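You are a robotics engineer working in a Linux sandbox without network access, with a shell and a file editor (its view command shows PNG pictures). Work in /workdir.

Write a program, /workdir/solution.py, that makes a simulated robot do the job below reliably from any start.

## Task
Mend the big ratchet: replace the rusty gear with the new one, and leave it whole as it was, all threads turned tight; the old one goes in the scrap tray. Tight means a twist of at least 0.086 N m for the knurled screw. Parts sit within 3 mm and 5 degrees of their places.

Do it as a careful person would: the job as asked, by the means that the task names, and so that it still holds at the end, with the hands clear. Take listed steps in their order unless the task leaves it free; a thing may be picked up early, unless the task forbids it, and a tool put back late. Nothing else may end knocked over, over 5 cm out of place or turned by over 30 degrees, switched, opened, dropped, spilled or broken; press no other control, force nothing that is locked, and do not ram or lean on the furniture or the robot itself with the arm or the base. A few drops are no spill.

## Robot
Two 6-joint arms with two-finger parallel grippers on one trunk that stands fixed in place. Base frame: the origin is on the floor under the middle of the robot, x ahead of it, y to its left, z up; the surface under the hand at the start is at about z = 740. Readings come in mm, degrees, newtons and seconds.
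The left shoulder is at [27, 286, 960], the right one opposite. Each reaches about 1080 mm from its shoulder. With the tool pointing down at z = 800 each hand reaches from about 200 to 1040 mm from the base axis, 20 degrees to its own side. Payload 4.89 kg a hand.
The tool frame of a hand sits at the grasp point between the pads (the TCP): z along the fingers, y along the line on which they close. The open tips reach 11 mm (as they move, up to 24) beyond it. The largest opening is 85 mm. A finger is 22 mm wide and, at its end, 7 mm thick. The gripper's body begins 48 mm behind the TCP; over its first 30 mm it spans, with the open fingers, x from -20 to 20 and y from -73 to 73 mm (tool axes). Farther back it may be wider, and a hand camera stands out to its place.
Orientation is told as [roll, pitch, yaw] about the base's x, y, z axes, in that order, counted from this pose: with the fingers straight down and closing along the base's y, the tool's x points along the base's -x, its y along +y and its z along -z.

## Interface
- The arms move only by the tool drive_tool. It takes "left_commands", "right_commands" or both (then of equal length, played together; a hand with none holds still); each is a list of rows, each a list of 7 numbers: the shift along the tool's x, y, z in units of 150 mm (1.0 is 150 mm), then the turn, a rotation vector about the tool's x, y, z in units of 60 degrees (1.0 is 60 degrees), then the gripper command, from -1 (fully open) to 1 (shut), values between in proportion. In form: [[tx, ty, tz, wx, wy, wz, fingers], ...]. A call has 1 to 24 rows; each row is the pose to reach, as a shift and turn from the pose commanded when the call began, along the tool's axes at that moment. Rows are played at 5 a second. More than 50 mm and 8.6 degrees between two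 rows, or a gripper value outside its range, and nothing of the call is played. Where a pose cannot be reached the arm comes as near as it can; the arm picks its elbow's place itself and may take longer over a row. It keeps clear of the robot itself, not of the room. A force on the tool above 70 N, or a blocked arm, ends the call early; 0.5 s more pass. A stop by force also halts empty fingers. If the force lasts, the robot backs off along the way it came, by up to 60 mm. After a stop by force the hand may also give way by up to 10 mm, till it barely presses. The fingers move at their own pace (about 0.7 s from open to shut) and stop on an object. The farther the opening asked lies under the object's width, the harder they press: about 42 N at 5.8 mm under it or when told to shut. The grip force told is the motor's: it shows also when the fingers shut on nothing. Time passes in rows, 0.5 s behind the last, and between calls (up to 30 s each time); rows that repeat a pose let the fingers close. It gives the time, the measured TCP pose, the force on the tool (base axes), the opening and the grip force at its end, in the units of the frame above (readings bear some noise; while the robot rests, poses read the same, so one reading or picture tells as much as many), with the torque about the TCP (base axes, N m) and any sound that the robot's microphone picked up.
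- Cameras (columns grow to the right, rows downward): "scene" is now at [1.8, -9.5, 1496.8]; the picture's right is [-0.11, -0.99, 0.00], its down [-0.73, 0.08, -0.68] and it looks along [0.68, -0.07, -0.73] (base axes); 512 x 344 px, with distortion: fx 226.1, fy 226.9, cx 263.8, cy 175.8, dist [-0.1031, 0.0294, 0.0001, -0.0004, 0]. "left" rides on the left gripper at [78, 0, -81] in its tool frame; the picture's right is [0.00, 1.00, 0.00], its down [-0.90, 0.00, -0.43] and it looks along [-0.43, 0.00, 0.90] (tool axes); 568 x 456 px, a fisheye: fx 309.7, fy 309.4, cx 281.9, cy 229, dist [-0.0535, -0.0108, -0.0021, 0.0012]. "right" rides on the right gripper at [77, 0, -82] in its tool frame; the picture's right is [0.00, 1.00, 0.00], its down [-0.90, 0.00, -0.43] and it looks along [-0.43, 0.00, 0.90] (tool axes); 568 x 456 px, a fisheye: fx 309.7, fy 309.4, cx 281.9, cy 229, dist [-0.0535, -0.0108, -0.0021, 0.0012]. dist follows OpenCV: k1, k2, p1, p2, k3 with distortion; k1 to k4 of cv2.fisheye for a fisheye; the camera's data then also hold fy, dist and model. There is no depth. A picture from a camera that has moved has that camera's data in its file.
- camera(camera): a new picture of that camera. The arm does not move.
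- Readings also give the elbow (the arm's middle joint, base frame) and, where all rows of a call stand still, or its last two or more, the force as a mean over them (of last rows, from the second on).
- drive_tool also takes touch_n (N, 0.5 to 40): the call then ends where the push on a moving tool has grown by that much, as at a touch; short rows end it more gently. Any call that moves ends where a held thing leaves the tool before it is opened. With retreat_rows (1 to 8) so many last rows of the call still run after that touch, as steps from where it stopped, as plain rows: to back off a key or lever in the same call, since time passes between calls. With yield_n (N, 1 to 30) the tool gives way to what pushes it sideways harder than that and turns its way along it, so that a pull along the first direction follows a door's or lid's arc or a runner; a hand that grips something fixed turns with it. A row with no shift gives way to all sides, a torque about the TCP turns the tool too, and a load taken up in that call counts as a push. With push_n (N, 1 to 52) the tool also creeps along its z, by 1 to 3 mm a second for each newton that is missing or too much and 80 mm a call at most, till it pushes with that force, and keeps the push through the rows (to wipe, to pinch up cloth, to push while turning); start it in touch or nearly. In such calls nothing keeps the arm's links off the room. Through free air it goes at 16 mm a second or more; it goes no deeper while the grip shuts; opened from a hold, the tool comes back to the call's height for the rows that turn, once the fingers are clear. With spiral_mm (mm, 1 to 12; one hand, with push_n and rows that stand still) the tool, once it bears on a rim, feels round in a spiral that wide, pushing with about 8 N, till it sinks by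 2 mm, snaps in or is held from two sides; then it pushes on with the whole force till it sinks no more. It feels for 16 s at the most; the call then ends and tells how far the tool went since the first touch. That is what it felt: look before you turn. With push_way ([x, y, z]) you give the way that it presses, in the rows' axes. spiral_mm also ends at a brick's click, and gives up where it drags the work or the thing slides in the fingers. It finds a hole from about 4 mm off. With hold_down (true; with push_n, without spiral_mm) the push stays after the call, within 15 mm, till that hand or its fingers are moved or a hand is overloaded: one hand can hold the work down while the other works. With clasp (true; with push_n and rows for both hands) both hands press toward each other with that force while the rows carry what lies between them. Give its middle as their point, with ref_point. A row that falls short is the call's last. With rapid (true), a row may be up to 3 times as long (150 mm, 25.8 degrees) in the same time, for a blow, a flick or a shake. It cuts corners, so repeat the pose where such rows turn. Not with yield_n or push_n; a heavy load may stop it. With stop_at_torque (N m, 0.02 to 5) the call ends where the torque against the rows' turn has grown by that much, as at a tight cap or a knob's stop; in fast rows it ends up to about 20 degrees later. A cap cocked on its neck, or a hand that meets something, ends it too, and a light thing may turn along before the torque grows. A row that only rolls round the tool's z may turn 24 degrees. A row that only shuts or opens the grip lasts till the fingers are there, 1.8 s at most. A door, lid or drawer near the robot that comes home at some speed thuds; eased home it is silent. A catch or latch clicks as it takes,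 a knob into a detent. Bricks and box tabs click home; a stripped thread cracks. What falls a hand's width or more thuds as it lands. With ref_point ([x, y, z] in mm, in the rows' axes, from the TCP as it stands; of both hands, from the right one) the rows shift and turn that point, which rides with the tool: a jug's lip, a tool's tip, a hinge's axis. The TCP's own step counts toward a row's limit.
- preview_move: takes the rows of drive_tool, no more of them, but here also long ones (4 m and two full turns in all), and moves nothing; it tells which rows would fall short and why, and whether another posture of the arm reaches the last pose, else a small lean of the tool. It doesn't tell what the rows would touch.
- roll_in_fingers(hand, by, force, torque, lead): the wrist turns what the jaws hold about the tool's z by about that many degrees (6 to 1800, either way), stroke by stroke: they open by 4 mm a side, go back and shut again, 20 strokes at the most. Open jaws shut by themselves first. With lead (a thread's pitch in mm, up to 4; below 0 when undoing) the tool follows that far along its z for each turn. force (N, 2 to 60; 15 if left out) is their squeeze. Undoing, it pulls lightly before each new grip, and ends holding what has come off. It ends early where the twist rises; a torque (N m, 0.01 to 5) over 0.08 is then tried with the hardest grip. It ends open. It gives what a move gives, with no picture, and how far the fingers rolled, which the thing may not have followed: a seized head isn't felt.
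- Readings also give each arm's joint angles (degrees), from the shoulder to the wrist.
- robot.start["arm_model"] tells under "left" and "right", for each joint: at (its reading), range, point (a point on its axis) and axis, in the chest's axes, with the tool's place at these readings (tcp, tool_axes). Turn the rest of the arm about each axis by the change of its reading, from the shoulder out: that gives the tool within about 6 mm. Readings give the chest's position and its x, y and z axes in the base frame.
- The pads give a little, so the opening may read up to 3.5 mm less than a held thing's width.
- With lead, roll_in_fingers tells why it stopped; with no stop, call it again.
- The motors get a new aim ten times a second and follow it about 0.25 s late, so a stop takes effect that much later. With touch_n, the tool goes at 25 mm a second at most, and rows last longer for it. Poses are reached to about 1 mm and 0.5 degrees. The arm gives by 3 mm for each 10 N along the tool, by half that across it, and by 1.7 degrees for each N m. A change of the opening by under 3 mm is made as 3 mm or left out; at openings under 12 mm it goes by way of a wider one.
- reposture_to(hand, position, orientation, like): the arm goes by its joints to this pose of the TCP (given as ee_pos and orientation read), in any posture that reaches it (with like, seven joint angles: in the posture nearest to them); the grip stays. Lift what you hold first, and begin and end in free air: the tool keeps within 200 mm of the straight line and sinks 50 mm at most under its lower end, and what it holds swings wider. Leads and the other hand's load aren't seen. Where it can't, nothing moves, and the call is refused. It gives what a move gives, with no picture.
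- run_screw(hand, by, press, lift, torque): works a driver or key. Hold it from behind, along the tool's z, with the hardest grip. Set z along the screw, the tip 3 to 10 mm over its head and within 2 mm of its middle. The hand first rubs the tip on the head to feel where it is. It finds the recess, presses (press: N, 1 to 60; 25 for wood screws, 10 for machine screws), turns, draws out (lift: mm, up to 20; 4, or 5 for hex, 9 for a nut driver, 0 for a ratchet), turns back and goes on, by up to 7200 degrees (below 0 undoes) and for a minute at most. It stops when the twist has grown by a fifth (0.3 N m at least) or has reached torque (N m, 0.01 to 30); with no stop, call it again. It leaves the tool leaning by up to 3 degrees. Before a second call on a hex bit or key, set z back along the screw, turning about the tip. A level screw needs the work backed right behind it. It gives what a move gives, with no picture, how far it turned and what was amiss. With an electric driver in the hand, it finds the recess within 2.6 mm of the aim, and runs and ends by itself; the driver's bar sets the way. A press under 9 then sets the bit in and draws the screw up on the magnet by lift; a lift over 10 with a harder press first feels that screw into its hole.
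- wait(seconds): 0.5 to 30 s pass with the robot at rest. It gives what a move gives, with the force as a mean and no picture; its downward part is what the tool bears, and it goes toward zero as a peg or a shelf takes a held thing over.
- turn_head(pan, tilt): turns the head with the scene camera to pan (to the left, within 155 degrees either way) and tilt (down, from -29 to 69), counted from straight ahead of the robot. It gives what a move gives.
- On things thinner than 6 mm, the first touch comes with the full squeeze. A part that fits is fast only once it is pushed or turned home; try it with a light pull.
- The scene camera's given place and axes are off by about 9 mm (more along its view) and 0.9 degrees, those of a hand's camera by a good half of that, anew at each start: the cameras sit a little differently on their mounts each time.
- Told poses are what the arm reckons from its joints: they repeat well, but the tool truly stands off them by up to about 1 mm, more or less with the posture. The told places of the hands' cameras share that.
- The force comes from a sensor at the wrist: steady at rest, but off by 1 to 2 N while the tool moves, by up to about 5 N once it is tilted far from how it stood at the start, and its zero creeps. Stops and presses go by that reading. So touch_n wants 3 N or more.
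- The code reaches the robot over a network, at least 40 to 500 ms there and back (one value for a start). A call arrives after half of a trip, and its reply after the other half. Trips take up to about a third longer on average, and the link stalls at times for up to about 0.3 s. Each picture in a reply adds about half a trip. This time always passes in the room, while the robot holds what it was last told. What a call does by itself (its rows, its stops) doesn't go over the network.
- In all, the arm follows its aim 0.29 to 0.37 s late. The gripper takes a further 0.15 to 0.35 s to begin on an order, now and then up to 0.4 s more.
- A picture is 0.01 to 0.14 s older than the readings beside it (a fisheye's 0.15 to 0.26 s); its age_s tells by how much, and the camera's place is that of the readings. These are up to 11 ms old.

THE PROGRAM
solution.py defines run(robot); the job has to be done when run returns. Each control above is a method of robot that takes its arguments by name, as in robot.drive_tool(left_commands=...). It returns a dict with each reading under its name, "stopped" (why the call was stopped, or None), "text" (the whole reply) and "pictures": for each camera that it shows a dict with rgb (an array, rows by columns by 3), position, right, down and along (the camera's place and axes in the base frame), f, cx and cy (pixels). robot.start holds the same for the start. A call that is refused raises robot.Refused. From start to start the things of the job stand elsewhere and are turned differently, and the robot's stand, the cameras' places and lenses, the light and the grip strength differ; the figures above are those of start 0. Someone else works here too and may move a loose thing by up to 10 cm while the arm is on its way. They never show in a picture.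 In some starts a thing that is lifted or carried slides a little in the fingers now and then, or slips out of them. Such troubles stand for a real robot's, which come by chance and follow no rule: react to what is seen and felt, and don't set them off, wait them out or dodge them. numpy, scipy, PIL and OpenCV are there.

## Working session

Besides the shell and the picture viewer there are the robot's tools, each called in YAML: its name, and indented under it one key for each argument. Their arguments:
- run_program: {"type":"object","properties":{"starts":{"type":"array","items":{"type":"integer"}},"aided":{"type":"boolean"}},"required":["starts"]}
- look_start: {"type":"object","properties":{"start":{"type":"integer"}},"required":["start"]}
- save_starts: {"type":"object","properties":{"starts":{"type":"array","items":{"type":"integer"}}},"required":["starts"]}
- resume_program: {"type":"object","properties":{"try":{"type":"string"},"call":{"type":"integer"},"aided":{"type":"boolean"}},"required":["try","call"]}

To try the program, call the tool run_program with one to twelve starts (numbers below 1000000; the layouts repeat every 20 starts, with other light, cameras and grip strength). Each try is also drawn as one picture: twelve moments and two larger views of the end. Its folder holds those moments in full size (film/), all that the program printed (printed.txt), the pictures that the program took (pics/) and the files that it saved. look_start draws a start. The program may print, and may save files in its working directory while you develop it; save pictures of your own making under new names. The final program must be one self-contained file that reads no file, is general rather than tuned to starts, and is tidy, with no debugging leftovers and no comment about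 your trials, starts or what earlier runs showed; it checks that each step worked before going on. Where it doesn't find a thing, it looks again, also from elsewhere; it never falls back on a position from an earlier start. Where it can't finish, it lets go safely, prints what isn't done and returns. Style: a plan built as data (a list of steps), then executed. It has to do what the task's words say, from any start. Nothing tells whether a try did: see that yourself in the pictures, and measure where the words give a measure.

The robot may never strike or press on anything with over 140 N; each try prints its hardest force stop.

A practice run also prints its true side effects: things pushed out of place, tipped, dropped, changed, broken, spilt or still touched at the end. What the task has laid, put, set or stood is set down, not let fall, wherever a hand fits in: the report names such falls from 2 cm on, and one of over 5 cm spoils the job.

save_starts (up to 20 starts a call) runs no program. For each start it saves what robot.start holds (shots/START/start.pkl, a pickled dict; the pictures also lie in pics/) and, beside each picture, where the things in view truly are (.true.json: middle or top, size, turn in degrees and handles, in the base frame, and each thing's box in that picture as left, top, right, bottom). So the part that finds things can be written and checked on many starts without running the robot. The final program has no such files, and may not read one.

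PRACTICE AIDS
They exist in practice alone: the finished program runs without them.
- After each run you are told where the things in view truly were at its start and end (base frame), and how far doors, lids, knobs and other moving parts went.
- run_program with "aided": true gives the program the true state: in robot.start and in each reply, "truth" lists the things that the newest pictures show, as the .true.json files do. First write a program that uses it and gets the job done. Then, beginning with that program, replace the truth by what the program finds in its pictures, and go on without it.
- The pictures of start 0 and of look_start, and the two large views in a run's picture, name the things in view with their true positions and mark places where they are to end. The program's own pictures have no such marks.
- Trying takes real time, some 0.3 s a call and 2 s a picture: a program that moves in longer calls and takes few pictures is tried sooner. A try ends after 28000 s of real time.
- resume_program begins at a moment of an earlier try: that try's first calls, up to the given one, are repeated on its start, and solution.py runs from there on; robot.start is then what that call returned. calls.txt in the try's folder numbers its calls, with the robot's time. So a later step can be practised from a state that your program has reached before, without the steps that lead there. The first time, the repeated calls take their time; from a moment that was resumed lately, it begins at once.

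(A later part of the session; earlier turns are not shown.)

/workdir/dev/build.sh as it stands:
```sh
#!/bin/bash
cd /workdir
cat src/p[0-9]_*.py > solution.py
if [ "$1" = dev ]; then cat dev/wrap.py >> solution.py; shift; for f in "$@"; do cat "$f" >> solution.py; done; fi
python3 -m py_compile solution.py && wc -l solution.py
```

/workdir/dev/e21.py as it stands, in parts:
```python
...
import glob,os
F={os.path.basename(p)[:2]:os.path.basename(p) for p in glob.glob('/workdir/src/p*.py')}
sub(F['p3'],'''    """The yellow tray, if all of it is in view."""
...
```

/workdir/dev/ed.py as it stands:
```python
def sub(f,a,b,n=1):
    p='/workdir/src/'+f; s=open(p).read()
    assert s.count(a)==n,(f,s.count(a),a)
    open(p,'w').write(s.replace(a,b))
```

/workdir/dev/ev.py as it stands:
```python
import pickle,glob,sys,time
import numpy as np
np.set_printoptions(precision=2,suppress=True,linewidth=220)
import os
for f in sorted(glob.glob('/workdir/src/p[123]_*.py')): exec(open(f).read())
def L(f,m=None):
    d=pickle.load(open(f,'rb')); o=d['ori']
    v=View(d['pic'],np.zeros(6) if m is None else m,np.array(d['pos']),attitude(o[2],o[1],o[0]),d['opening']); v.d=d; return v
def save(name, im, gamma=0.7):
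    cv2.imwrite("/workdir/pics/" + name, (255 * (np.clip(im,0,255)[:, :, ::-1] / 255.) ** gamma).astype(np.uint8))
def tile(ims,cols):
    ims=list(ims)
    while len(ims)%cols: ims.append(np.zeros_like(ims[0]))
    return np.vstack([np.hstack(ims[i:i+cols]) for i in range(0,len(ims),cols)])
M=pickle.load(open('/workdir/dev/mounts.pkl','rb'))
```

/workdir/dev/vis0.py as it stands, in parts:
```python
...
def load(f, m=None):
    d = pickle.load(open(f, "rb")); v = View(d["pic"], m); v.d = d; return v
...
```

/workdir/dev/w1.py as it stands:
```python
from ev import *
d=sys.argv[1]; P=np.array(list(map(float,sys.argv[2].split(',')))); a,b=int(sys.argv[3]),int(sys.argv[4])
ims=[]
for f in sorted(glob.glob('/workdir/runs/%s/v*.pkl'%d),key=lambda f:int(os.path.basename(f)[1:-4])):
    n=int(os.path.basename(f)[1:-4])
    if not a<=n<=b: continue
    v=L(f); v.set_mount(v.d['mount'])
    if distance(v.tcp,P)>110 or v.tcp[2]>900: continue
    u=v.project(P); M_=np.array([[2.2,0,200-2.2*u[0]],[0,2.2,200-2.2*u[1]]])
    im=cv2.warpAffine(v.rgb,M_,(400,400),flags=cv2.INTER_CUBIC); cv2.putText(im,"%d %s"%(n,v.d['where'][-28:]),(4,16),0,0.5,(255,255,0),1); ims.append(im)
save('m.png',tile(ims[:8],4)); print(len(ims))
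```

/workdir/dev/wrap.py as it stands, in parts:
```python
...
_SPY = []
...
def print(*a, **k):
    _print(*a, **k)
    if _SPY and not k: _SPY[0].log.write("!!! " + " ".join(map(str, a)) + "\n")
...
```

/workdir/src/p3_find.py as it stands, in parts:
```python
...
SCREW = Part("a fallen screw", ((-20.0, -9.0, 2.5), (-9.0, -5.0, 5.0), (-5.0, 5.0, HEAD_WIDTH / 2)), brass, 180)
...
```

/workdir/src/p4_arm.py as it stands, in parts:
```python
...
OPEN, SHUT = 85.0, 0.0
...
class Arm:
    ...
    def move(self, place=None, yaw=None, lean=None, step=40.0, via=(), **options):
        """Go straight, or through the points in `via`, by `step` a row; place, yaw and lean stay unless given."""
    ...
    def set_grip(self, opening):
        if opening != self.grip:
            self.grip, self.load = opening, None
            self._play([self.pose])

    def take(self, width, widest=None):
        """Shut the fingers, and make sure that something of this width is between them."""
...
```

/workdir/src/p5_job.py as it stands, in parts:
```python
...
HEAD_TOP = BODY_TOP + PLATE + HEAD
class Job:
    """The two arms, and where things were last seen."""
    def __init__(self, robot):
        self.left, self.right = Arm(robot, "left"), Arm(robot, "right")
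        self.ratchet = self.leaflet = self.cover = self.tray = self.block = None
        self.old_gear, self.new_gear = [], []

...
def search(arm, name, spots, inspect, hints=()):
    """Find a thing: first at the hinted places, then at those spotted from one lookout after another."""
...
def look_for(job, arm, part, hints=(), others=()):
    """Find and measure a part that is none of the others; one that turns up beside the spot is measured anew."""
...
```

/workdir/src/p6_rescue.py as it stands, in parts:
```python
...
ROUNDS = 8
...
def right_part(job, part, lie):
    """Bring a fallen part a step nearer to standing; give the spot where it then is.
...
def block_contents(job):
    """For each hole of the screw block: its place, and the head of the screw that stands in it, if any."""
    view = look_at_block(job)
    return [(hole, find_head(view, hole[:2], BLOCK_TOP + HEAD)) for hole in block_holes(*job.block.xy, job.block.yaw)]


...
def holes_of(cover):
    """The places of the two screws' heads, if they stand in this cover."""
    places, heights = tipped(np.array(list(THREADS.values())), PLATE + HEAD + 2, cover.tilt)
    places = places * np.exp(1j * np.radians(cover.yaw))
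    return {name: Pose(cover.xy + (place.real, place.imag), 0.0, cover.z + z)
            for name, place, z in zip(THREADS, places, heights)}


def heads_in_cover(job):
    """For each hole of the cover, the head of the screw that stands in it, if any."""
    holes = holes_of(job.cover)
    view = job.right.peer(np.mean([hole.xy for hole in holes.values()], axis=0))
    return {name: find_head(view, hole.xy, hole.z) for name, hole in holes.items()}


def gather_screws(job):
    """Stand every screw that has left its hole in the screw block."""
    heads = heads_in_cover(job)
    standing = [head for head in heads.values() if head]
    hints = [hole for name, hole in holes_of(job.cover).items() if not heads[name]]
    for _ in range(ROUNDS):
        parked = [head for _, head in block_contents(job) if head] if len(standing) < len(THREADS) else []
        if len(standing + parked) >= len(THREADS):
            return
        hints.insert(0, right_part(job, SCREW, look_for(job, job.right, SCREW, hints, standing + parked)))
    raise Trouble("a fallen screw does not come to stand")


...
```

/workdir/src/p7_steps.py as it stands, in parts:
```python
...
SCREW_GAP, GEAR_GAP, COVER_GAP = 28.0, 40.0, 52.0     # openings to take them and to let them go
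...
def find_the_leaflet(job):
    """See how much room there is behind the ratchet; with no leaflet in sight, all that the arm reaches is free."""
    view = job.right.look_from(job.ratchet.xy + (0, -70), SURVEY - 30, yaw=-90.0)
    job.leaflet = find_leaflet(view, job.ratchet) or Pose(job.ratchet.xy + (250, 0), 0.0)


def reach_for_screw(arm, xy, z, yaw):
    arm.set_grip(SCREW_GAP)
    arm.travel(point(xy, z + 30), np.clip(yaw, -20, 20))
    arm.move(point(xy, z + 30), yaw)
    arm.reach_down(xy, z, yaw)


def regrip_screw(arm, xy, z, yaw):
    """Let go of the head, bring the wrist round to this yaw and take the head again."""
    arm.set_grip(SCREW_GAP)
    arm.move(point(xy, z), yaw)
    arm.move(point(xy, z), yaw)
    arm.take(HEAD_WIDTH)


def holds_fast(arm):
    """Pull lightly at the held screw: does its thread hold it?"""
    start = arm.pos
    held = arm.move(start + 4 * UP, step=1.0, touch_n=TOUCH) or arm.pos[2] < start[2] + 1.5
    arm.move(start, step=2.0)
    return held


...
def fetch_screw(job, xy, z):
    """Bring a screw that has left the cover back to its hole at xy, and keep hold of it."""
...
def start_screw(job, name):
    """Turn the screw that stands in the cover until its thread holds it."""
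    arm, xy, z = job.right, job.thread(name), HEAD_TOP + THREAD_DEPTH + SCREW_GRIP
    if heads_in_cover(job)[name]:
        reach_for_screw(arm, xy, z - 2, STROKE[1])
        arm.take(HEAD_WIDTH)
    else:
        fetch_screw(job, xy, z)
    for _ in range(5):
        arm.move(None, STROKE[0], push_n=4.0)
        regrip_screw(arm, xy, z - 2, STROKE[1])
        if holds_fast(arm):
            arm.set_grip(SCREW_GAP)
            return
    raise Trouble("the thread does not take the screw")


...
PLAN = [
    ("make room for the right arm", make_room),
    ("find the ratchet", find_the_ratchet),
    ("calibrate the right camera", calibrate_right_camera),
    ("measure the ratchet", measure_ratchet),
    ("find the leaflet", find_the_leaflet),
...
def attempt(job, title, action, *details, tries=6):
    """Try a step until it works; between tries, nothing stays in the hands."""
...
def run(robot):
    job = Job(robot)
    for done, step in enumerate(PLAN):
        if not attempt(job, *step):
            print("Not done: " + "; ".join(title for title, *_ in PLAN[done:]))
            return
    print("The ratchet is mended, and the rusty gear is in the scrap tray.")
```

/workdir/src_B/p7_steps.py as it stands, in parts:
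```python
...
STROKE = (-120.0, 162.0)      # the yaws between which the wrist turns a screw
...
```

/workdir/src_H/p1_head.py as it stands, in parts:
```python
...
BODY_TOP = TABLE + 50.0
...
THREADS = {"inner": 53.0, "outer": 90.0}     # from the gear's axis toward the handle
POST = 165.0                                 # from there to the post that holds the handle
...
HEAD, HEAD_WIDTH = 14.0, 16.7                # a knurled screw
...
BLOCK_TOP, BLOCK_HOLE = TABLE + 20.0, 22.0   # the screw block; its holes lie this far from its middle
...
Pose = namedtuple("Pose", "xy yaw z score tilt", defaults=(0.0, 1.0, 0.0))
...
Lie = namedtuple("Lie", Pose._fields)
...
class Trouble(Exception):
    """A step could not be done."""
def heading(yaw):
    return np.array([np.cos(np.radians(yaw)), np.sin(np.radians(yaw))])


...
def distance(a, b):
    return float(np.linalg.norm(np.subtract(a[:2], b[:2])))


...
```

View /workdir/pics/m.png

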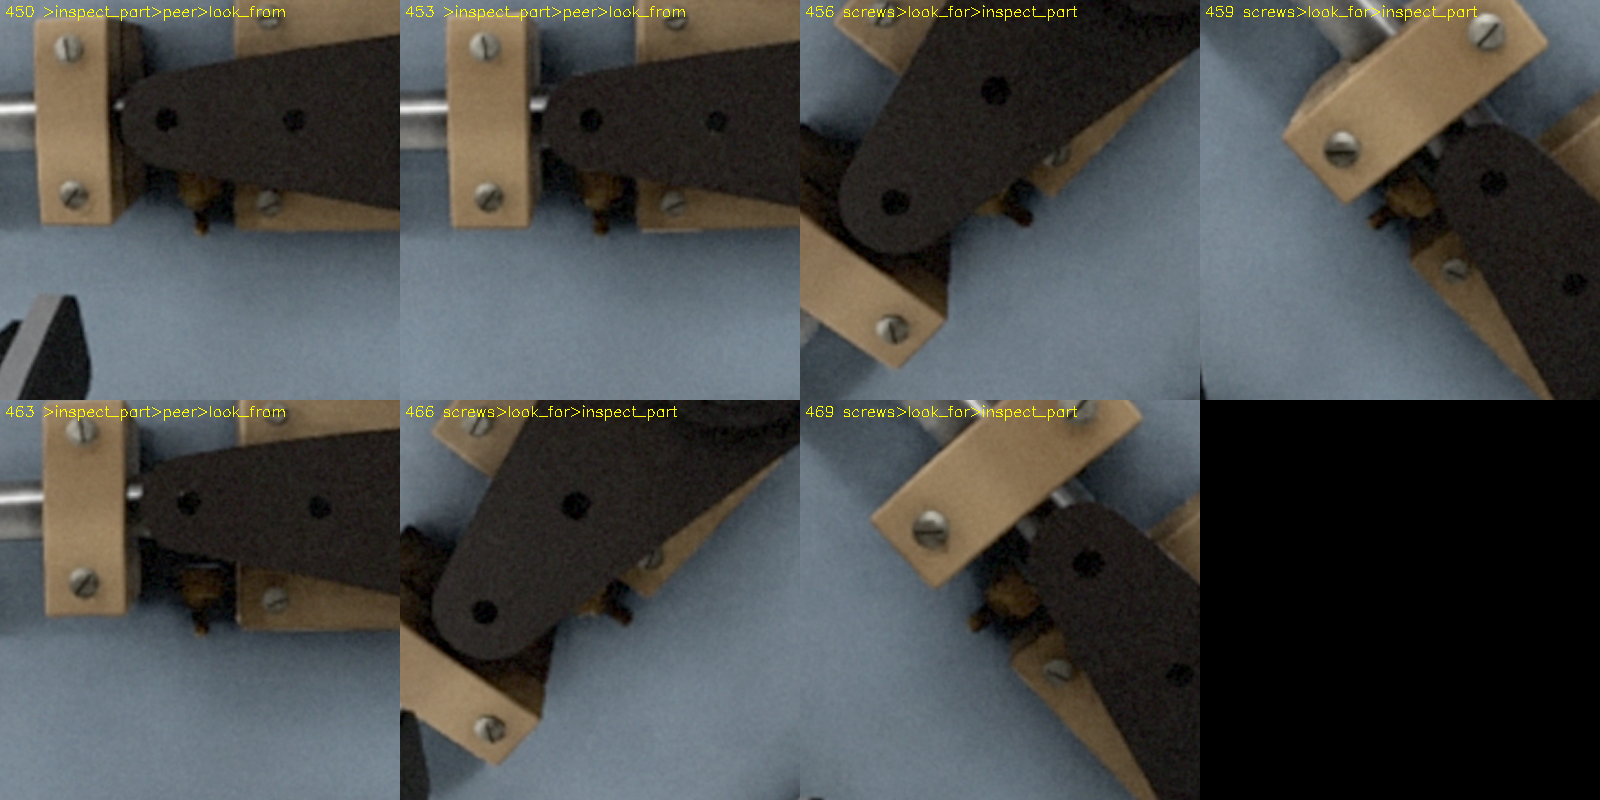

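```bash
cd /workdir; cat > dev/e22.py <<'E'
from ed import sub
import glob,os
F={os.path.basename(p)[:2]:os.path.basename(p) for p in glob.glob('/workdir/src/p*.py')}
sub(F['p5'],"self.old_gear, self.new_gear = [], []","self.old_gear, self.new_gear, self.screws = [], [], []")
sub(F['p6'],'''def gather_screws(job):
    """Stand every screw that has left its hole in the screw block."""
    heads = heads_in_cover(job)
    standing = [head for head in heads.values() if head]
    hints = [hole for name, hole in holes_of(job.cover).items() if not heads[name]]
    for _ in range(ROUNDS):
        parked = [head for _, head in block_contents(job) if head] if len(standing) < len(THREADS) else []
        if len(standing + parked) >= len(THREADS):
            return
        hints.insert(0, right_part(job, SCREW, look_for(job, job.right, SCREW, hints, standing + parked)))
    raise Trouble("a fallen screw does not come to stand")
''','''def under_loose_cover(job, lie):
    middle = job.cover.xy + THREADS["inner"] * heading(job.cover.yaw)
    return distance(job.cover.xy, job.ratchet.xy) > 3 and lie.z < job.cover.z and distance(lie.xy, middle) < 65


def gather_screws(job):
    """Stand every screw that has left its hole in the screw block, unless the loose cover lies over it."""
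    heads, along, across = heads_in_cover(job), heading(job.ratchet.yaw), heading(job.ratchet.yaw + 90)
    known = [head for head in heads.values() if head]
    holes = [hole for name, hole in holes_of(job.cover).items() if not heads[name]]
    nooks = [Pose(job.ratchet.xy + (POST - 33) * along + side * across, 0.0) for side in (-25, 25)]   # in deep shade
    for _ in range(ROUNDS):
        parked = [head for _, head in block_contents(job) if head] if len(known) < len(THREADS) else []
        if len(known + parked) >= len(THREADS):
            return
        lie = look_for(job, job.right, SCREW, job.screws + holes + nooks, known + parked)
        job.screws.insert(0, lie)
        if under_loose_cover(job, lie):
            known.append(lie)
        else:
            job.screws[0] = right_part(job, SCREW, lie)
    raise Trouble("a fallen screw does not come to stand")
''')
sub(F['p7'],'''    """Turn the screw that stands in the cover until its thread holds it."""''','''    """Turn the screw that stands in the cover until its thread holds it; else take it for one that has fallen over."""''')
sub(F['p7'],'''    raise Trouble("the thread does not take the screw")''','''    arm.set_grip(SCREW_GAP)
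    job.screws.insert(0, right_part(job, SCREW, Lie(xy, arm.yaw, HEAD_TOP - 5, 1.0, 90.0)))
    raise Trouble("the thread does not take the screw")''')
E
cd dev; python3 e22.py; cat x2.py | head -40; grep -n 'mount' ../runs/047_start117/log.txt | head -3;  grep -n 'mount' ../runs/047_start118/log.txt | head -1; python3 lg.py 047_start117 1160 1170 | cut -c1-150
```

```text
def _survey(job, arm, names):
    arm.rise(TRAVEL); arm.set_grip(OPEN)
    arm.travel(point(job.ratchet.xy + (-100, 0), SURVEY), pitch=8.0, within=80); arm.look()
    print("AFTER", " ".join("[%s %+.0f %+.0f %g y%g t%g]" % (n, *(np.array(_known()[n][:2]) - job.ratchet.xy), *_known()[n][2:]) for n in names))
    for n in names:
        x, y, z, _, _ = _known()[n]
        if z < 700: continue
        xy = np.array([x, y]) + _RNG.normal(0, 4, 2)
        with contextlib.suppress(Trouble):
            arm.peer(xy, TRAVEL + 10)
            for yaw in (-30, 30):
                arm.travel(point(xy, TRAVEL - 15), yaw, over=TRAVEL - 15); arm.look()
    arm.travel(arm.rest)
def _real_run(robot):
    job = Job(robot)
    for step in PLAN[:6]: attempt(job, *step)
    print("G", job.ratchet.xy)
    _ARM["todo"] = d = _RNG.uniform(15, 125) if _RNG.uniform() < 0.75 else None; print("cover after", d)
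    try: take_off_cover(job)
    except Trouble as t: print(t)
    _survey(job, job.right, ["ratchet cover", "screw1", "screw2"])
    k = _known()["ratchet cover"]
    if distance(k, job.ratchet.xy) > 70 or abs(k[0] - job.ratchet.xy[0]) > 45:
        calibrate_left_camera(job)
        _ARM["todo"] = d = _RNG.uniform(25, 200); print("rusty after", d)
        try: scrap_old_gear(job)
        except Trouble as t: print(t)
        _survey(job, job.left, ["rusty gear"])
    _ARM["todo"] = d = _RNG.uniform(20, 200); print("new after", d)
    try: fit_new_gear(job)
    except Trouble as t: print(t)
    _survey(job, job.right, ["new gear"])
33:      mount [-2.8 -4.   0.5 -0.5 -0.3 -0.1] res 
405:      mount [ 6.4  0.1  0.8 -0.   0.2  0. ] res [0. 0.]
409:      mount [ 6.6 -0.9  7.3  0.1 -0.2  0.1] res [ 0.1  0.  -0.1 -0. ]
33:      mount [-3.3  0.6 -7.1 -0.3  0.2  0.2] res 
1160 take>set_grip r 1 p[780.1,-143.1,824.3] o-0,0,162 F-1,0,1 op16.8/32.4
1161 start_screw>holds_fast r 5{touch_n: 5.0} p[780.1,-143.1,824.3] o-0,0,162 F-2,1,1 op16.8/32.0 TOUCH 
1165 peer>look_from r 21 p[814.3,-160.7,874.6] o-0,11,-0 F-1,0,0 op85.2/0.1
1167 peer>look_from r camera p[814.3,-160.7,874.7] o-0,11,0
      fit find_head n26: 780.18 -143.21 yaw 0.00 z 811.0 score 0.59
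      fit find_head n26: 776.28 -183.50 yaw 0.00 z 811.0 score 0.44
1169 start_screw>reach_for_screw r 5 p[780.1,-179.4,855.6] o0,-0,20 F-0,1,2 op28.1/0.0
1170 start_screw>reach_for_screw r 6 p[779.4,-180.4,853.6] o-0,0,162 F-1,1,1 op28.1/0.1
```

```bash
cd /workdir; cat > dev/mkres.py <<'E'
# usage: mkres.py RUN_DIR CALL "step prefix" [cover x y yaw z]  -> writes dev/res.py
import sys,glob,os,pickle,numpy as np,re
d,call,step=sys.argv[1],int(sys.argv[2]),sys.argv[3]
fs=sorted(glob.glob('/workdir/runs/%s/v*.pkl'%d),key=lambda f:int(os.path.basename(f)[1:-4]))
m={'right':np.zeros(6),'left':np.zeros(6)}; first=None; known=None
for f in fs:
    if int(os.path.basename(f)[1:-4])>call: break
    p=pickle.load(open(f,'rb')); known=p['known']
    if first is None and 'rusty gear' in known: first=known['rusty gear']
    left=any(k in p['where'] for k in('calibrate_left','scrap_old'))
    m['left' if left else 'right']=p['mount']
c=known['ratchet cover']; b=known['screw block']
cover=list(map(float,sys.argv[4:8])) if len(sys.argv)>4 else None
open('/workdir/dev/res.py','w').write('''
def _real_run(robot):
    job = Job(robot)
    job.right.mount, job.left.mount = np.array(%r), np.array(%r)
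    for arm in (job.left, job.right): arm.grip = arm.opening if arm.opening < 80 else OPEN
    job.ratchet = Pose(np.array(%r), -90.0, BODY_TOP)
    job.block = Pose(np.array(%r), -90.0, BLOCK_TOP)
    job.cover = job.ratchet
    find_the_leaflet(job)
    job.old_gear = [job.ratchet]
    plan = PLAN[[k for k, s in enumerate(PLAN) if s[0].startswith(%r)][0]:]
    for step in plan:
        if not attempt(job, *step):
            print("Not done:", step[0]); return
    print("done")
'''%(m['right'].tolist(),m['left'].tolist(),[float(x) for x in first[:2]],[float(x) for x in b[:2]],step))
E
cat > dev/st.py <<'E'

def _state(): return " ".join("[%s %g %g %g y%g t%g]" % (n, *v) for n, v in _SPY[0].known.items() if "screw" in n and "block" not in n)
_fp = fit_part
def fit_part(views, part, xy):
    p = _fp(views, part, xy)
    _SPY[0].log.write("      fit_part %s: %.1f %.1f %.1f yaw %.0f tilt %.0f score %.2f | %s\n" % (part.name, *p.xy, p.z, p.yaw, p.tilt, p.score, _state()))
    return p
E
python3 dev/mkres.py 047_start117 1165 "start the outer"; cat dev/res.py | head -8; dev/build.sh dev dev/st.py dev/res.py
```

```text
def _real_run(robot):
    job = Job(robot)
    job.right.mount, job.left.mount = np.array([-2.8035215504428055, -3.9650368317937863, 0.48702519002804084, -0.4636112219740706, -0.32978577578676677, -0.07240035908997736]), np.array([5.0003010976871485, -2.1741923641721397, 11.816218309932248, -0.011936824989028105, 0.21378141392462885, -0.2569443302994557])
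    for arm in (job.left, job.right): arm.grip = arm.opening if arm.opening < 80 else OPEN
    job.ratchet = Pose(np.array([780.0, -90.0]), -90.0, BODY_TOP)
    job.block = Pose(np.array([665.0, -340.0]), -90.0, BLOCK_TOP)
    job.cover = job.ratchet
1414 solution.py
```

resume_program:
  try: "047_start117"
  call: 1165
  aided: true

```text
start 117: the program ran to its end; ended at 1900 s after 130 calls; force stops 0; side effects: none; picture: runs/048_start117/film.png
truly, at the start (base frame, mm): new gear middle [662.0, -10.0, 771.0], turned 135.0 degrees; ratchet cover middle [780.0, -127.0, 797.0], turned -90.0 degrees; knurled screw middle [780.0, -143.0, 796.0], turned -90.0 degrees; knurled screw middle [780.0, -180.0, 796.0], turned -90.0 degrees; rusty gear middle [780.0, -90.0, 794.0], turned -90.0 degrees; scrap top [895.0, 107.0, 744.0], turned -74.0 degrees; screw block middle [665.0, -340.0, 750.0], turned -90.0 degrees; gear block middle [655.0, -220.0, 746.0], turned -90.0 degrees; leaflet middle [1006.0, -252.0, 873.0], turned -95.0 degrees; scrap tray middle [895.0, 107.0, 756.0], turned -74.0 degrees
truly, at the end (base frame, mm): new gear middle [780.0, -90.0, 795.0], turned 90.0 degrees; ratchet cover middle [780.0, -127.0, 797.0], turned -90.0 degrees; knurled screw middle [776.0, -176.0, 801.0], turned -138.0 degrees; knurled screw middle [780.0, -143.0, 801.0], turned -59.0 degrees; rusty gear middle [883.0, 107.0, 763.0], turned -77.0 degrees; scrap top [895.0, 107.0, 744.0], turned -74.0 degrees; gear block middle [655.0, -219.0, 746.0], turned -90.0 degrees; screw block middle [665.0, -340.0, 750.0], turned -90.0 degrees; leaflet middle [1006.0, -252.0, 873.0], turned -95.0 degrees; scrap tray middle [895.0, 107.0,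 756.0], turned -74.0 degrees
Trying to tighten the outer screw: the fingers closed to 19.2 mm where 16.7 mm were due
Trying to tighten the outer screw: the fingers closed to 19.2 mm where 16.7 mm were due
Trying to tighten the outer screw: the fingers closed to 19.2 mm where 16.7 mm were due
Trying to tighten the outer screw: the fingers closed to 19.2 mm where 16.7 mm were due
Trying to tighten the outer screw: the fingers closed to 19.2 mm where 16.7 mm were due
Trying to tighten the outer screw: the fingers closed to 19.2 mm where 16.7 mm were due
Not done: tighten the outer screw
calls 130
```

```bash
cd /workdir/dev; python3 lg.py 048_start117 1 75 | cut -c1-190 | head -75
```

```text
1 find_the_leaflet>look_from r 12 p[780.3,-160.6,969.8] o0,-0,-90 F0,1,1 op85.2/0.1
3 find_the_leaflet>look_from r camera p[780.2,-160.5,969.7] o0,-0,-90
4 peer>look_from r 12 p[815.4,-160.0,875.0] o0,11,0 F-0,1,1 op85.2/0.0
6 peer>look_from r camera p[815.2,-160.4,874.7] o0,11,0
      fit find_head n26: 780.30 -143.15 yaw 0.00 z 811.0 score 0.58
      fit find_head n26: 776.78 -183.08 yaw 0.00 z 811.0 score 0.44
8 start_screw>reach_for_screw r 5 p[780.2,-180.5,855.1] o0,0,20 F-1,1,1 op28.1/0.0
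9 start_screw>reach_for_screw r 6 p[779.5,-179.9,854.5] o-0,0,162 F-1,1,1 op28.1/0.0
10 reach_for_screw>reach_down r 1 p[779.6,-179.8,849.5] o-0,0,162 F-0,1,1 op27.6/0.1
11 reach_for_screw>reach_down r 5{touch_n: 8.0} p[780.5,-179.8,825.0] o-0,0,162 F-1,0,1 op27.6/0.1
12 take>set_grip r 1 p[780.0,-179.9,827.0] o-0,0,162 F-1,0,5 op14.4/31.4  [screw1 781 -175 801 y-7 t76]
13 1706.3 start_screw r 12{push_n: 4.0} p[780.4,-179.2,827.0] o0,0,-120 F-1,1,6 op14.4/32.1  [cover 780 -127 797 y-90 t0] [screw1 776 -177 801 y71 t76]
14 regrip_screw>set_grip r 1 p[780.4,-179.2,827.0] o0,0,-120 F-1,1,1 op28.3/0.1  [screw1 776 -177 801 y72 t74]
15 start_screw>regrip_screw r 12 p[779.4,-180.3,823.6] o0,-0,163 F-0,1,1 op28.3/0.1  [screw1 776 -178 801 y87 t72]
16 start_screw>regrip_screw r 1 p[779.4,-180.5,824.4] o0,-0,162 F-1,1,1 op28.3/0.1
17 take>set_grip r 1 p[779.4,-180.5,824.6] o0,-0,162 F-1,2,1 op16.8/31.5  [screw1 775 -179 801 y93 t71]
18 start_screw>holds_fast r 5{touch_n: 5.0} p[779.3,-180.6,828.2] o-0,-0,162 F-0,0,0 op16.8/32.7  [screw1 775 -179 805 y93 t71]
19 start_screw>holds_fast r 2 p[779.3,-180.6,824.8] o-0,0,162 F-1,1,2 op16.8/32.0  [screw1 775 -179 801 y93 t71]
20 1719.7 start_screw r 12{push_n: 4.0} p[778.9,-179.8,824.2] o0,0,-120 F-1,2,4 op16.8/31.9  [cover 780 -127 797 y-91 t0] [screw1 777 -184 801 y170 t72]
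21 regrip_screw>set_grip r 1 p[778.9,-180.1,823.2] o0,0,-120 F-1,1,1 op27.6/0.0  [screw1 777 -184 801 y169 t72]
22 start_screw>regrip_screw r 12 p[780.5,-179.9,824.7] o-0,0,162 F-1,0,1 op27.6/0.1  [screw1 780 -185 801 y-146 t70]
23 start_screw>regrip_screw r 1 p[780.5,-180.0,825.0] o0,-0,162 F-1,1,1 op27.6/0.0
24 take>set_grip r 1 p[780.3,-180.1,825.6] o0,-0,162 F-1,2,3 op18.5/31.6  [screw1 780 -185 801 y-149 t71]
25 start_screw>holds_fast r 5{touch_n: 5.0} p[780.4,-180.0,826.8] o0,0,162 F-0,0,3 op14.9/31.9 TOUCH [cover 780 -127 797 y-90 t0] [screw1 779 -184 801 y-159 t73]
26 start_screw>holds_fast r 1 p[780.1,-180.1,826.7] o-0,0,162 F-2,0,5 op14.9/31.2  [screw1 779 -184 801 y-159 t72]
27 start_screw>set_grip r 1 p[780.1,-180.1,826.7] o-0,0,162 F-0,1,0 op27.6/0.0  [screw1 779 -184 801 y-161 t72]
28 tighten_screw>regrip_screw r 1 p[781.0,-180.5,822.8] o0,-0,162 F0,0,5 op27.6/0.8  [screw1 779 -185 802 y-129 t63]
29 tighten_screw>regrip_screw r 1 p[780.6,-180.5,822.6] o0,0,162 F-0,-1,6 op28.1/1.8  [screw1 779 -185 802 y-128 t64]
30 take>set_grip r 1 p[780.4,-180.4,825.7] o-0,0,162 F-1,-1,13 op15.1/31.9  [new gear 780 -89 794 y90 t0] [cover 780 -126 797 y-90 t0] [screw1 779 -184 801 y-113 t69] [screw2 780 -143 801 y-
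31 1734.5 tighten_screw r 12{stop_at_torque: 0.08} p[780.4,-179.8,826.0] o-0,0,110 F-0,1,2 op14.9/31.6  (rithe torque grew by the amount asked; the commanded pose is  [screw1 776 -181 801 y-
32 regrip_screw>set_grip r 1 p[780.5,-179.9,825.9] o-0,0,110 F0,0,1 op27.6/0.0  [screw1 776 -181 801 y-171 t71]
33 tighten_screw>regrip_screw r 1 p[779.6,-180.2,822.3] o0,-0,110 F-2,1,4 op28.1/1.4  [screw1 774 -181 803 y-163 t57]
34 tighten_screw>regrip_screw r 1 p[779.7,-180.4,822.1] o0,-0,110 F-3,0,6 op28.3/1.8  [new gear 780 -89 795 y90 t0] [screw1 774 -181 803 y-158 t55]
35 take>set_grip r 1 p[780.1,-180.5,825.5] o-0,0,110 F-3,-0,13 op15.1/31.4  [cover 780 -126 797 y-89 t0] [screw1 776 -181 801 y-161 t70]
36 1740.4 tighten_screw r 3 p[780.3,-180.3,825.4] o0,-0,95 F-1,0,13 op15.1/31.6  [screw1 776 -180 801 y-177 t70]
37 1741.2 tighten_screw r 1 p[780.4,-180.3,825.5] o0,-0,87 F-1,-0,12 op15.1/31.8  [screw1 776 -179 801 y175 t71]
38 1742.3 tighten_screw r 2 p[780.2,-180.4,825.6] o-0,-0,79 F-3,0,13 op15.1/32.1  [screw1 776 -178 801 y166 t71]
39 1743.2 tighten_screw r 1 p[780.6,-180.4,825.7] o-0,-0,71 F-0,-0,13 op14.9/31.7  [screw1 776 -178 801 y157 t72]
40 1744.1 tighten_screw r 1 p[780.6,-180.6,825.8] o-0,-0,63 F-1,-0,12 op14.9/32.1  [screw1 777 -177 801 y149 t72]
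41 1745.2 tighten_screw r 2 p[780.6,-180.2,825.8] o0,0,54 F-0,1,12 op14.9/32.1  [cover 780 -126 797 y-90 t0] [screw1 777 -177 801 y139 t72]
42 1746.1 tighten_screw r 1 p[780.5,-180.1,825.8] o0,0,47 F-1,0,13 op14.9/32.5  [screw1 777 -176 801 y131 t72]
44 tighten_screw>regrip_screw r 11 p[780.9,-180.2,818.6] o-0,0,162 F2,-1,8 op28.1/0.7  [screw1 777 -177 801 y-119 t72]
45 tighten_screw>regrip_screw r 1 p[778.6,-180.0,819.4] o0,-0,162 F-1,0,1 op27.6/0.0  [new gear 780 -89 794 y90 t0]
46 take>set_grip r 1 p[778.7,-180.0,819.4] o0,-0,162 F-0,0,1 op16.8/32.2  [screw1 776 -179 802 y-110 t77]
47 1756.0 tighten_screw r 12{stop_at_torque: 0.08} p[778.3,-180.1,819.3] o0,-0,-120 F-2,0,4 op16.8/32.1  [screw1 777 -183 802 y-32 t77]
48 regrip_screw>set_grip r 1 p[779.0,-180.3,818.5] o0,-0,-120 F-1,1,1 op28.3/0.1  [screw1 778 -183 801 y-30 t73]
49 tighten_screw>regrip_screw r 12 p[780.3,-179.4,823.1] o0,0,163 F-1,0,1 op28.3/0.1  [screw1 779 -178 803 y110 t90]
50 tighten_screw>regrip_screw r 1 p[779.4,-180.6,821.8] o0,-0,162 F-1,1,1 op28.3/0.1
51 take>set_grip r 1 p[779.5,-180.6,821.6] o0,-0,162 F-0,1,1 op16.8/32.3  [screw1 782 -181 802 y69 t79]
52 1765.9 tighten_screw r 12{stop_at_torque: 0.08} p[780.7,-180.5,821.5] o0,0,-120 F0,2,4 op16.8/31.6  [new gear 780 -89 795 y90 t0] [cover 780 -126 797 y-91 t0] [screw1 782 -178 802 y146 t7
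53 regrip_screw>set_grip r 1 p[780.0,-180.4,820.5] o-0,0,-120 F-0,0,1 op28.3/0.0  [screw1 782 -175 801 y145 t72]
54 tighten_screw>regrip_screw r 12 p[780.2,-180.5,822.5] o0,0,162 F-0,1,1 op28.3/0.0  [screw1 777 -180 802 y-150 t68]
55 take>set_grip r 1 p[780.2,-180.7,822.4] o0,0,162 F-1,1,1 op19.2/30.9  [screw1 778 -176 801 y-149 t70]
56 regrip_screw>take r 3 p[780.2,-180.7,822.5] o0,0,162 F-1,1,0 op19.2/32.3
!!! Trying to tighten the outer screw: the fingers closed to 19.2 mm where 16.7 mm were due
57 let_go>set_grip r 1 p[780.2,-180.9,822.4] o0,0,162 F-1,0,1 op31.7/0.1  [screw1 777 -177 801 y-144 t71] [screw2 780 -143 801 y-53 t0]
60 tighten_screw>reach_for_screw r 18 p[780.2,-180.4,852.6] o0,0,20 F-1,1,1 op27.6/0.1
61 tighten_screw>reach_for_screw r 6 p[780.0,-180.5,852.8] o0,0,162 F-1,1,1 op27.6/0.0
62 reach_for_screw>reach_down r 1 p[779.9,-180.4,847.7] o0,-0,162 F-1,1,1 op27.6/0.1
63 reach_for_screw>reach_down r 5{touch_n: 8.0} p[779.8,-180.5,823.1] o0,-0,162 F-1,1,0 op27.6/0.1
64 reach_for_screw>reach_down r 1 p[779.8,-179.5,822.1] o0,-0,162 F-1,1,1 op27.6/0.1
65 take>set_grip r 1 p[779.8,-179.5,822.1] o0,-0,162 F-0,1,1 op18.5/32.0  [screw1 776 -175 802 y-139 t73]
66 1791.4 tighten_screw r 12{stop_at_torque: 0.08} p[780.2,-180.1,821.6] o0,-0,-120 F-1,-0,4 op18.5/31.9  [cover 780 -127 797 y-90 t0] [screw1 775 -183 801 y-61 t73]
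67 regrip_screw>set_grip r 1 p[780.2,-179.3,820.5] o0,-0,-120 F-0,1,1 op28.1/0.0  [screw1 776 -183 801 y-60 t74]
68 tighten_screw>regrip_screw r 12 p[779.2,-180.1,823.0] o0,0,162 F-0,1,1 op28.1/0.1  [cover 780 -126 797 y-90 t0] [screw1 782 -180 801 y78 t70] [screw2 780 -143 801 y-62 t0]
69 tighten_screw>regrip_screw r 1 p[780.3,-181.0,822.0] o0,0,162 F-1,1,1 op28.1/0.1
70 take>set_grip r 1 p[780.3,-181.0,822.2] o0,0,162 F-0,1,1 op16.8/32.0  [screw1 782 -181 802 y67 t69]
71 1801.0 tighten_screw r 12{stop_at_torque: 0.08} p[781.2,-180.6,822.1] o0,0,-120 F0,1,5 op16.8/32.3  [new gear 780 -90 795 y90 t0] [cover 780 -127 797 y-90 t0] [screw1 782 -179 802 y144 t6
72 regrip_screw>set_grip r 1 p[781.1,-180.6,822.2] o0,0,-121 F-1,0,0 op28.3/0.2  [screw1 782 -177 801 y148 t72]
73 tighten_screw>regrip_screw r 12 p[780.0,-180.3,820.8] o0,0,162 F-0,1,0 op28.3/0.1  [screw1 779 -178 801 y-167 t70]
74 tighten_screw>regrip_screw r 1 p[779.9,-180.3,822.8] o0,0,162 F-1,0,1 op28.3/0.1
75 take>set_grip r 1 p[779.9,-180.3,824.3] o0,0,162 F-0,1,4 op19.2/31.9  [screw1 780 -175 802 y-160 t68]
```

```bash
cd /workdir/dev; python3 - <<'E'
import re,glob
import numpy as np
for d in sorted(glob.glob('/workdir/runs/0[234]*/log.txt')):
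    v=[float(m.group(1)) for l in open(d) if 'holds_fast' in l for m in [re.search(r' op([\d.]+)/',l)] if m]
    if v: print(d.split('/')[-2][:3]+d.split('start')[1][:-8].rjust(4),min(v),max(v),end=' | ')
E
```

```text
020  40 16.3 16.3 | 020  41 16.3 16.3 | 020  42 16.4 16.7 | 020  44 16.3 16.3 | 020  46 16.3 16.7 | 020  47 16.5 16.5 | 020  48 16.4 16.4 | 020  52 16.3 16.3 | 020  54 16.3 16.3 | 020  55 16.5 16.5 | 020  57 16.4 16.4 | 020  58 16.3 16.8 | 021  40 16.3 16.3 | 021  41 16.3 16.8 | 021  42 16.4 16.7 | 021  44 16.3 16.8 | 021  46 16.3 16.7 | 021  47 16.5 16.5 | 021  48 16.4 16.8 | 021  52 16.3 16.3 | 021  54 16.3 16.3 | 021  55 16.5 16.8 | 021  57 16.4 16.4 | 021  58 16.3 16.3 | 022  60 16.3 16.3 | 022  61 16.5 16.5 | 022  62 16.3 16.3 | 022  63 16.4 16.8 | 022  64 16.5 16.7 | 022  65 16.4 16.8 | 022  66 16.5 16.7 | 022  67 16.3 16.3 | 022  68 16.4 16.4 | 022  69 16.5 16.8 | 023  60 16.3 16.8 | 023  61 16.5 16.8 | 023  63 16.4 16.8 | 023  65 16.4 16.8 | 023  70 16.3 16.6 | 023  71 16.6 16.9 | 023  72 16.4 16.7 | 023  73 16.5 16.8 | 024  65 16.4 16.4 | 024  72 16.4 16.7 | 025  65 16.4 16.8 | 025  72 16.4 16.7 | 026  40 16.3 16.7 | 026  41 16.3 16.8 | 026  42 16.4 16.4 | 026  44 16.3 16.3 | 026  46 16.3 16.7 | 026  47 16.5 16.5 | 027  40 16.3 16.7 | 027  41 16.3 16.3 | 027  42 16.4 16.7 | 027  44 16.3 16.8 | 027  47 16.5 16.5 | 027  48 16.4 16.4 | 029  40 16.3 16.3 | 029  41 16.3 16.8 | 029  47 16.5 16.8 | 029  48 16.4 16.8 | 029  52 16.3 16.3 | 029  55 16.5 16.8 | 030  40 16.3 16.7 | 030  41 16.3 16.8 | 030  47 16.5 16.8 | 030  48 16.4 16.8 | 030  52 16.3 16.6 | 030  55 16.5 16.8 | 035 107 16.3 16.3 | 035 112 16.4 16.4 | 036 107 16.3 16.8 | 036 112 16.4 16.8 | 042 116 16.4 16.8 | 042 124 16.5 16.8 | 044 106 16.4 16.8 | 044 110 16.5 16.5 | 044 116 16.4 16.8 | 044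 117 16.3 16.3 | 044 119 16.4 16.8 | 044 124 16.5 16.8 | 047 105 16.4 16.8 | 047 110 16.5 16.7 | 047 112 16.4 16.8 | 047 114 16.3 16.8 | 047 117 14.9 18.7 | 047 118 16.4 16.4 | 048 117 14.9 16.8 | 
```

```bash
cd /workdir; cat > dev/e23.py <<'E'
from ed import sub
sub('p7_steps.py','''        reach_for_screw(arm, xy, z - 2, STROKE[1])
        arm.take(HEAD_WIDTH)
    else:
        fetch_screw(job, xy, z)
    for _ in range(5):
        arm.move(None, STROKE[0], push_n=4.0)
        regrip_screw(arm, xy, z - 2, STROKE[1])
        if holds_fast(arm):
            arm.set_grip(SCREW_GAP)
            return
''','''        reach_for_screw(arm, xy, z - 2, STROKE[1])
    else:
        fetch_screw(job, xy, z)
    with contextlib.suppress(Trouble):
        arm.take(HEAD_WIDTH)
        for _ in range(5):
            arm.move(None, STROKE[0], push_n=4.0)
            regrip_screw(arm, xy, z - 2, STROKE[1])
            if holds_fast(arm) and abs(arm.opening - HEAD_WIDTH) < 1:
                arm.set_grip(SCREW_GAP)
                return
''')
E
cd dev; python3 e23.py; cd ..; dev/build.sh dev dev/st.py dev/res.py
```

```text
1415 solution.py
```

resume_program:
  try: "047_start117"
  call: 1165
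  aided: true

```text
start 117: the program ran to its end; ended at 2112 s after 253 calls; force stops 0; side effects: none; picture: runs/049_start117/film.png
truly, at the start (base frame, mm): new gear middle [662.0, -10.0, 771.0], turned 135.0 degrees; ratchet cover middle [780.0, -127.0, 797.0], turned -90.0 degrees; knurled screw middle [780.0, -143.0, 796.0], turned -90.0 degrees; knurled screw middle [780.0, -180.0, 796.0], turned -90.0 degrees; rusty gear middle [780.0, -90.0, 794.0], turned -90.0 degrees; scrap top [895.0, 107.0, 744.0], turned -74.0 degrees; screw block middle [665.0, -340.0, 750.0], turned -90.0 degrees; gear block middle [655.0, -220.0, 746.0], turned -90.0 degrees; leaflet middle [1006.0, -252.0, 873.0], turned -95.0 degrees; scrap tray middle [895.0, 107.0, 756.0], turned -74.0 degrees
truly, at the end (base frame, mm): new gear middle [780.0, -89.0, 795.0], turned 90.0 degrees; ratchet cover middle [780.0, -126.0, 797.0], turned -90.0 degrees; knurled screw middle [780.0, -180.0, 796.0], turned -33.0 degrees; knurled screw middle [780.0, -143.0, 796.0], turned 59.0 degrees; rusty gear middle [883.0, 107.0, 763.0], turned -77.0 degrees; scrap top [895.0, 107.0, 744.0], turned -74.0 degrees; screw block middle [665.0, -340.0, 750.0], turned -90.0 degrees; gear block middle [655.0, -219.0, 746.0], turned -90.0 degrees
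Trying to start the outer screw: the thread does not take the screw
done
calls 253
```

```bash
cd /workdir; python3 dev/mkres.py 047_start118 363 "put on"; dev/build.sh dev dev/st.py dev/res.py
```

```text
1415 solution.py
```

resume_program:
  try: "047_start118"
  call: 363
  aided: true

```text
start 118: the program ran to its end; ended at 1873 s after 764 calls; force stops 0; side effects: none; picture: runs/050_start118/film.png
truly, at the start (base frame, mm): new gear middle [809.0, 4.0, 771.0], turned 55.0 degrees; ratchet cover middle [730.0, -27.0, 797.0], turned -90.0 degrees; knurled screw middle [730.0, -43.0, 796.0], turned -90.0 degrees; knurled screw middle [730.0, -80.0, 796.0], turned -90.0 degrees; rusty gear middle [730.0, 10.0, 794.0], turned -90.0 degrees; scrap top [661.0, 157.0, 744.0], turned -100.0 degrees; screw block middle [615.0, -240.0, 750.0], turned -90.0 degrees; gear block middle [605.0, -120.0, 746.0], turned -90.0 degrees; scrap tray middle [661.0, 157.0, 756.0], turned -100.0 degrees
truly, at the end (base frame, mm): new gear middle [730.0, 10.0, 794.0], turned 102.0 degrees; ratchet cover middle [731.0, -28.0, 797.0], turned -89.0 degrees; knurled screw middle [615.0, -219.0, 761.0], turned -89.0 degrees; knurled screw middle [763.0, -121.0, 749.0], turned 92.0 degrees; rusty gear middle [650.0, 184.0, 775.0], turned 180.0 degrees; scrap top [649.0, 185.0, 744.0], turned -94.0 degrees; gear block middle [605.0, -120.0, 746.0], turned -90.0 degrees; screw block middle [615.0, -240.0, 750.0], turned -90.0 degrees; leaflet middle [974.0, -51.0, 873.0], turned -84.0 degrees; scrap tray middle [649.0, 185.0, 756.0], turned -94.0 degrees
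Trying to start the inner screw: a fallen screw cannot be taken where it lies
Trying to start the inner screw: a fallen screw cannot be taken where it lies
Trying to start the inner screw: a fallen screw cannot be taken where it lies
Trying to start the inner screw: a fallen screw cannot be taken where it lies
Trying to start the inner screw: a fallen screw cannot be taken where it lies
Trying to start the inner screw: a fallen screw cannot be taken where it lies
Not done: start the inner screw
calls 764
```

```bash
cd /workdir/dev; python3 - <<'E'
import re
n=0
for l in open('/workdir/runs/050_start118/log.txt'):
    m=re.match(r'(\d+) ',l)
    if m:n=int(m.group(1))
    if l.startswith('!!!'): print(n,l.strip()); a=n; break
import subprocess
print(subprocess.run('python3 lg.py 050_start118 %d %d "fit_part|touch_n|take>|!!!" | cut -c1-170'%(a-100,a),shell=True,capture_output=True,text=True).stdout)
print(subprocess.run('python3 w1.py 050_start118 763,-121,749 %d %d'%(a-100,a),shell=True,capture_output=True,text=True).stdout)
E
```

```text
262 !!! Trying to start the inner screw: a fallen screw cannot be taken where it lies
162 carry_cover>lift r 7{touch_n: 18.0} p[730.4,-85.0,839.4] o0,-0,1 F0,0,-2 op38.6/35.4  [cover 730 -122 818 y-91 t2]
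164 carry_cover>set_in r 23{touch_n: 5.0} p[730.0,10.3,820.3] o0,0,-0 F0,0,-2 op38.6/35.6 TOUCH [new gear 730 10 794 y90 t0] [cover 729 -27 799 y-91 t2]
      fit_part a fallen screw: 755.7 -121.2 750.2 yaw -177 tilt 89 score 1.21 | [screw1 615 -219 761 y-89 t0] [screw2 763 -121 749 y92 t90]
201 pick_up>reach_down r 21{touch_n: 8.0} p[755.9,-120.5,812.5] o0,0,3 F0,2,1 op30.0/0.0 TOUCH 
206 pick_up>reach_down r 21{touch_n: 8.0} p[764.1,-120.6,802.9] o0,0,-87 F2,1,1 op37.8/0.0 TOUCH 
211 pick_up>reach_down r 21{touch_n: 8.0} p[757.2,-123.0,808.0] o0,0,43 F0,1,2 op37.8/0.3 TOUCH 
216 pick_up>reach_down r 21{touch_n: 8.0} p[756.8,-118.3,817.0] o-0,-0,-37 F0,1,1 op37.8/0.4 TOUCH 
221 pick_up>reach_down r 21{touch_n: 8.0} p[747.7,-121.5,817.8] o0,0,3 F1,2,-1 op29.6/0.0 TOUCH 
226 pick_up>reach_down r 21{touch_n: 8.0} p[764.2,-112.3,802.0] o-0,-0,-87 F2,1,-0 op37.8/0.0 TOUCH 
231 pick_up>reach_down r 21{touch_n: 8.0} p[751.8,-128.8,817.2] o0,0,43 F-0,2,1 op37.8/0.0 TOUCH 
236 pick_up>reach_down r 21{touch_n: 8.0} p[750.5,-113.7,810.0] o-0,-0,-37 F0,2,1 op37.8/0.1 TOUCH 
241 pick_up>reach_down r 21{touch_n: 8.0} p[764.2,-120.1,812.4] o0,0,3 F0,-0,1 op30.0/0.2 TOUCH 
246 pick_up>reach_down r 21{touch_n: 8.0} p[764.8,-128.5,800.4] o0,0,-87 F1,1,0 op37.8/0.1 TOUCH 
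251 pick_up>reach_down r 21{touch_n: 8.0} p[763.5,-117.6,802.4] o-0,0,43 F2,1,1 op37.8/0.0 TOUCH 
256 pick_up>reach_down r 21{touch_n: 8.0} p[763.7,-124.2,817.5] o-0,0,-37 F0,0,1 op37.8/0.6 TOUCH 
261 pick_up>reach_down r 21{touch_n: 8.0} p[745.6,-120.9,813.0] o0,-35,0 F1,1,3 op30.8/0.1 TOUCH 
!!! Trying to start the inner screw: a fallen screw cannot be taken where it lies

7
```

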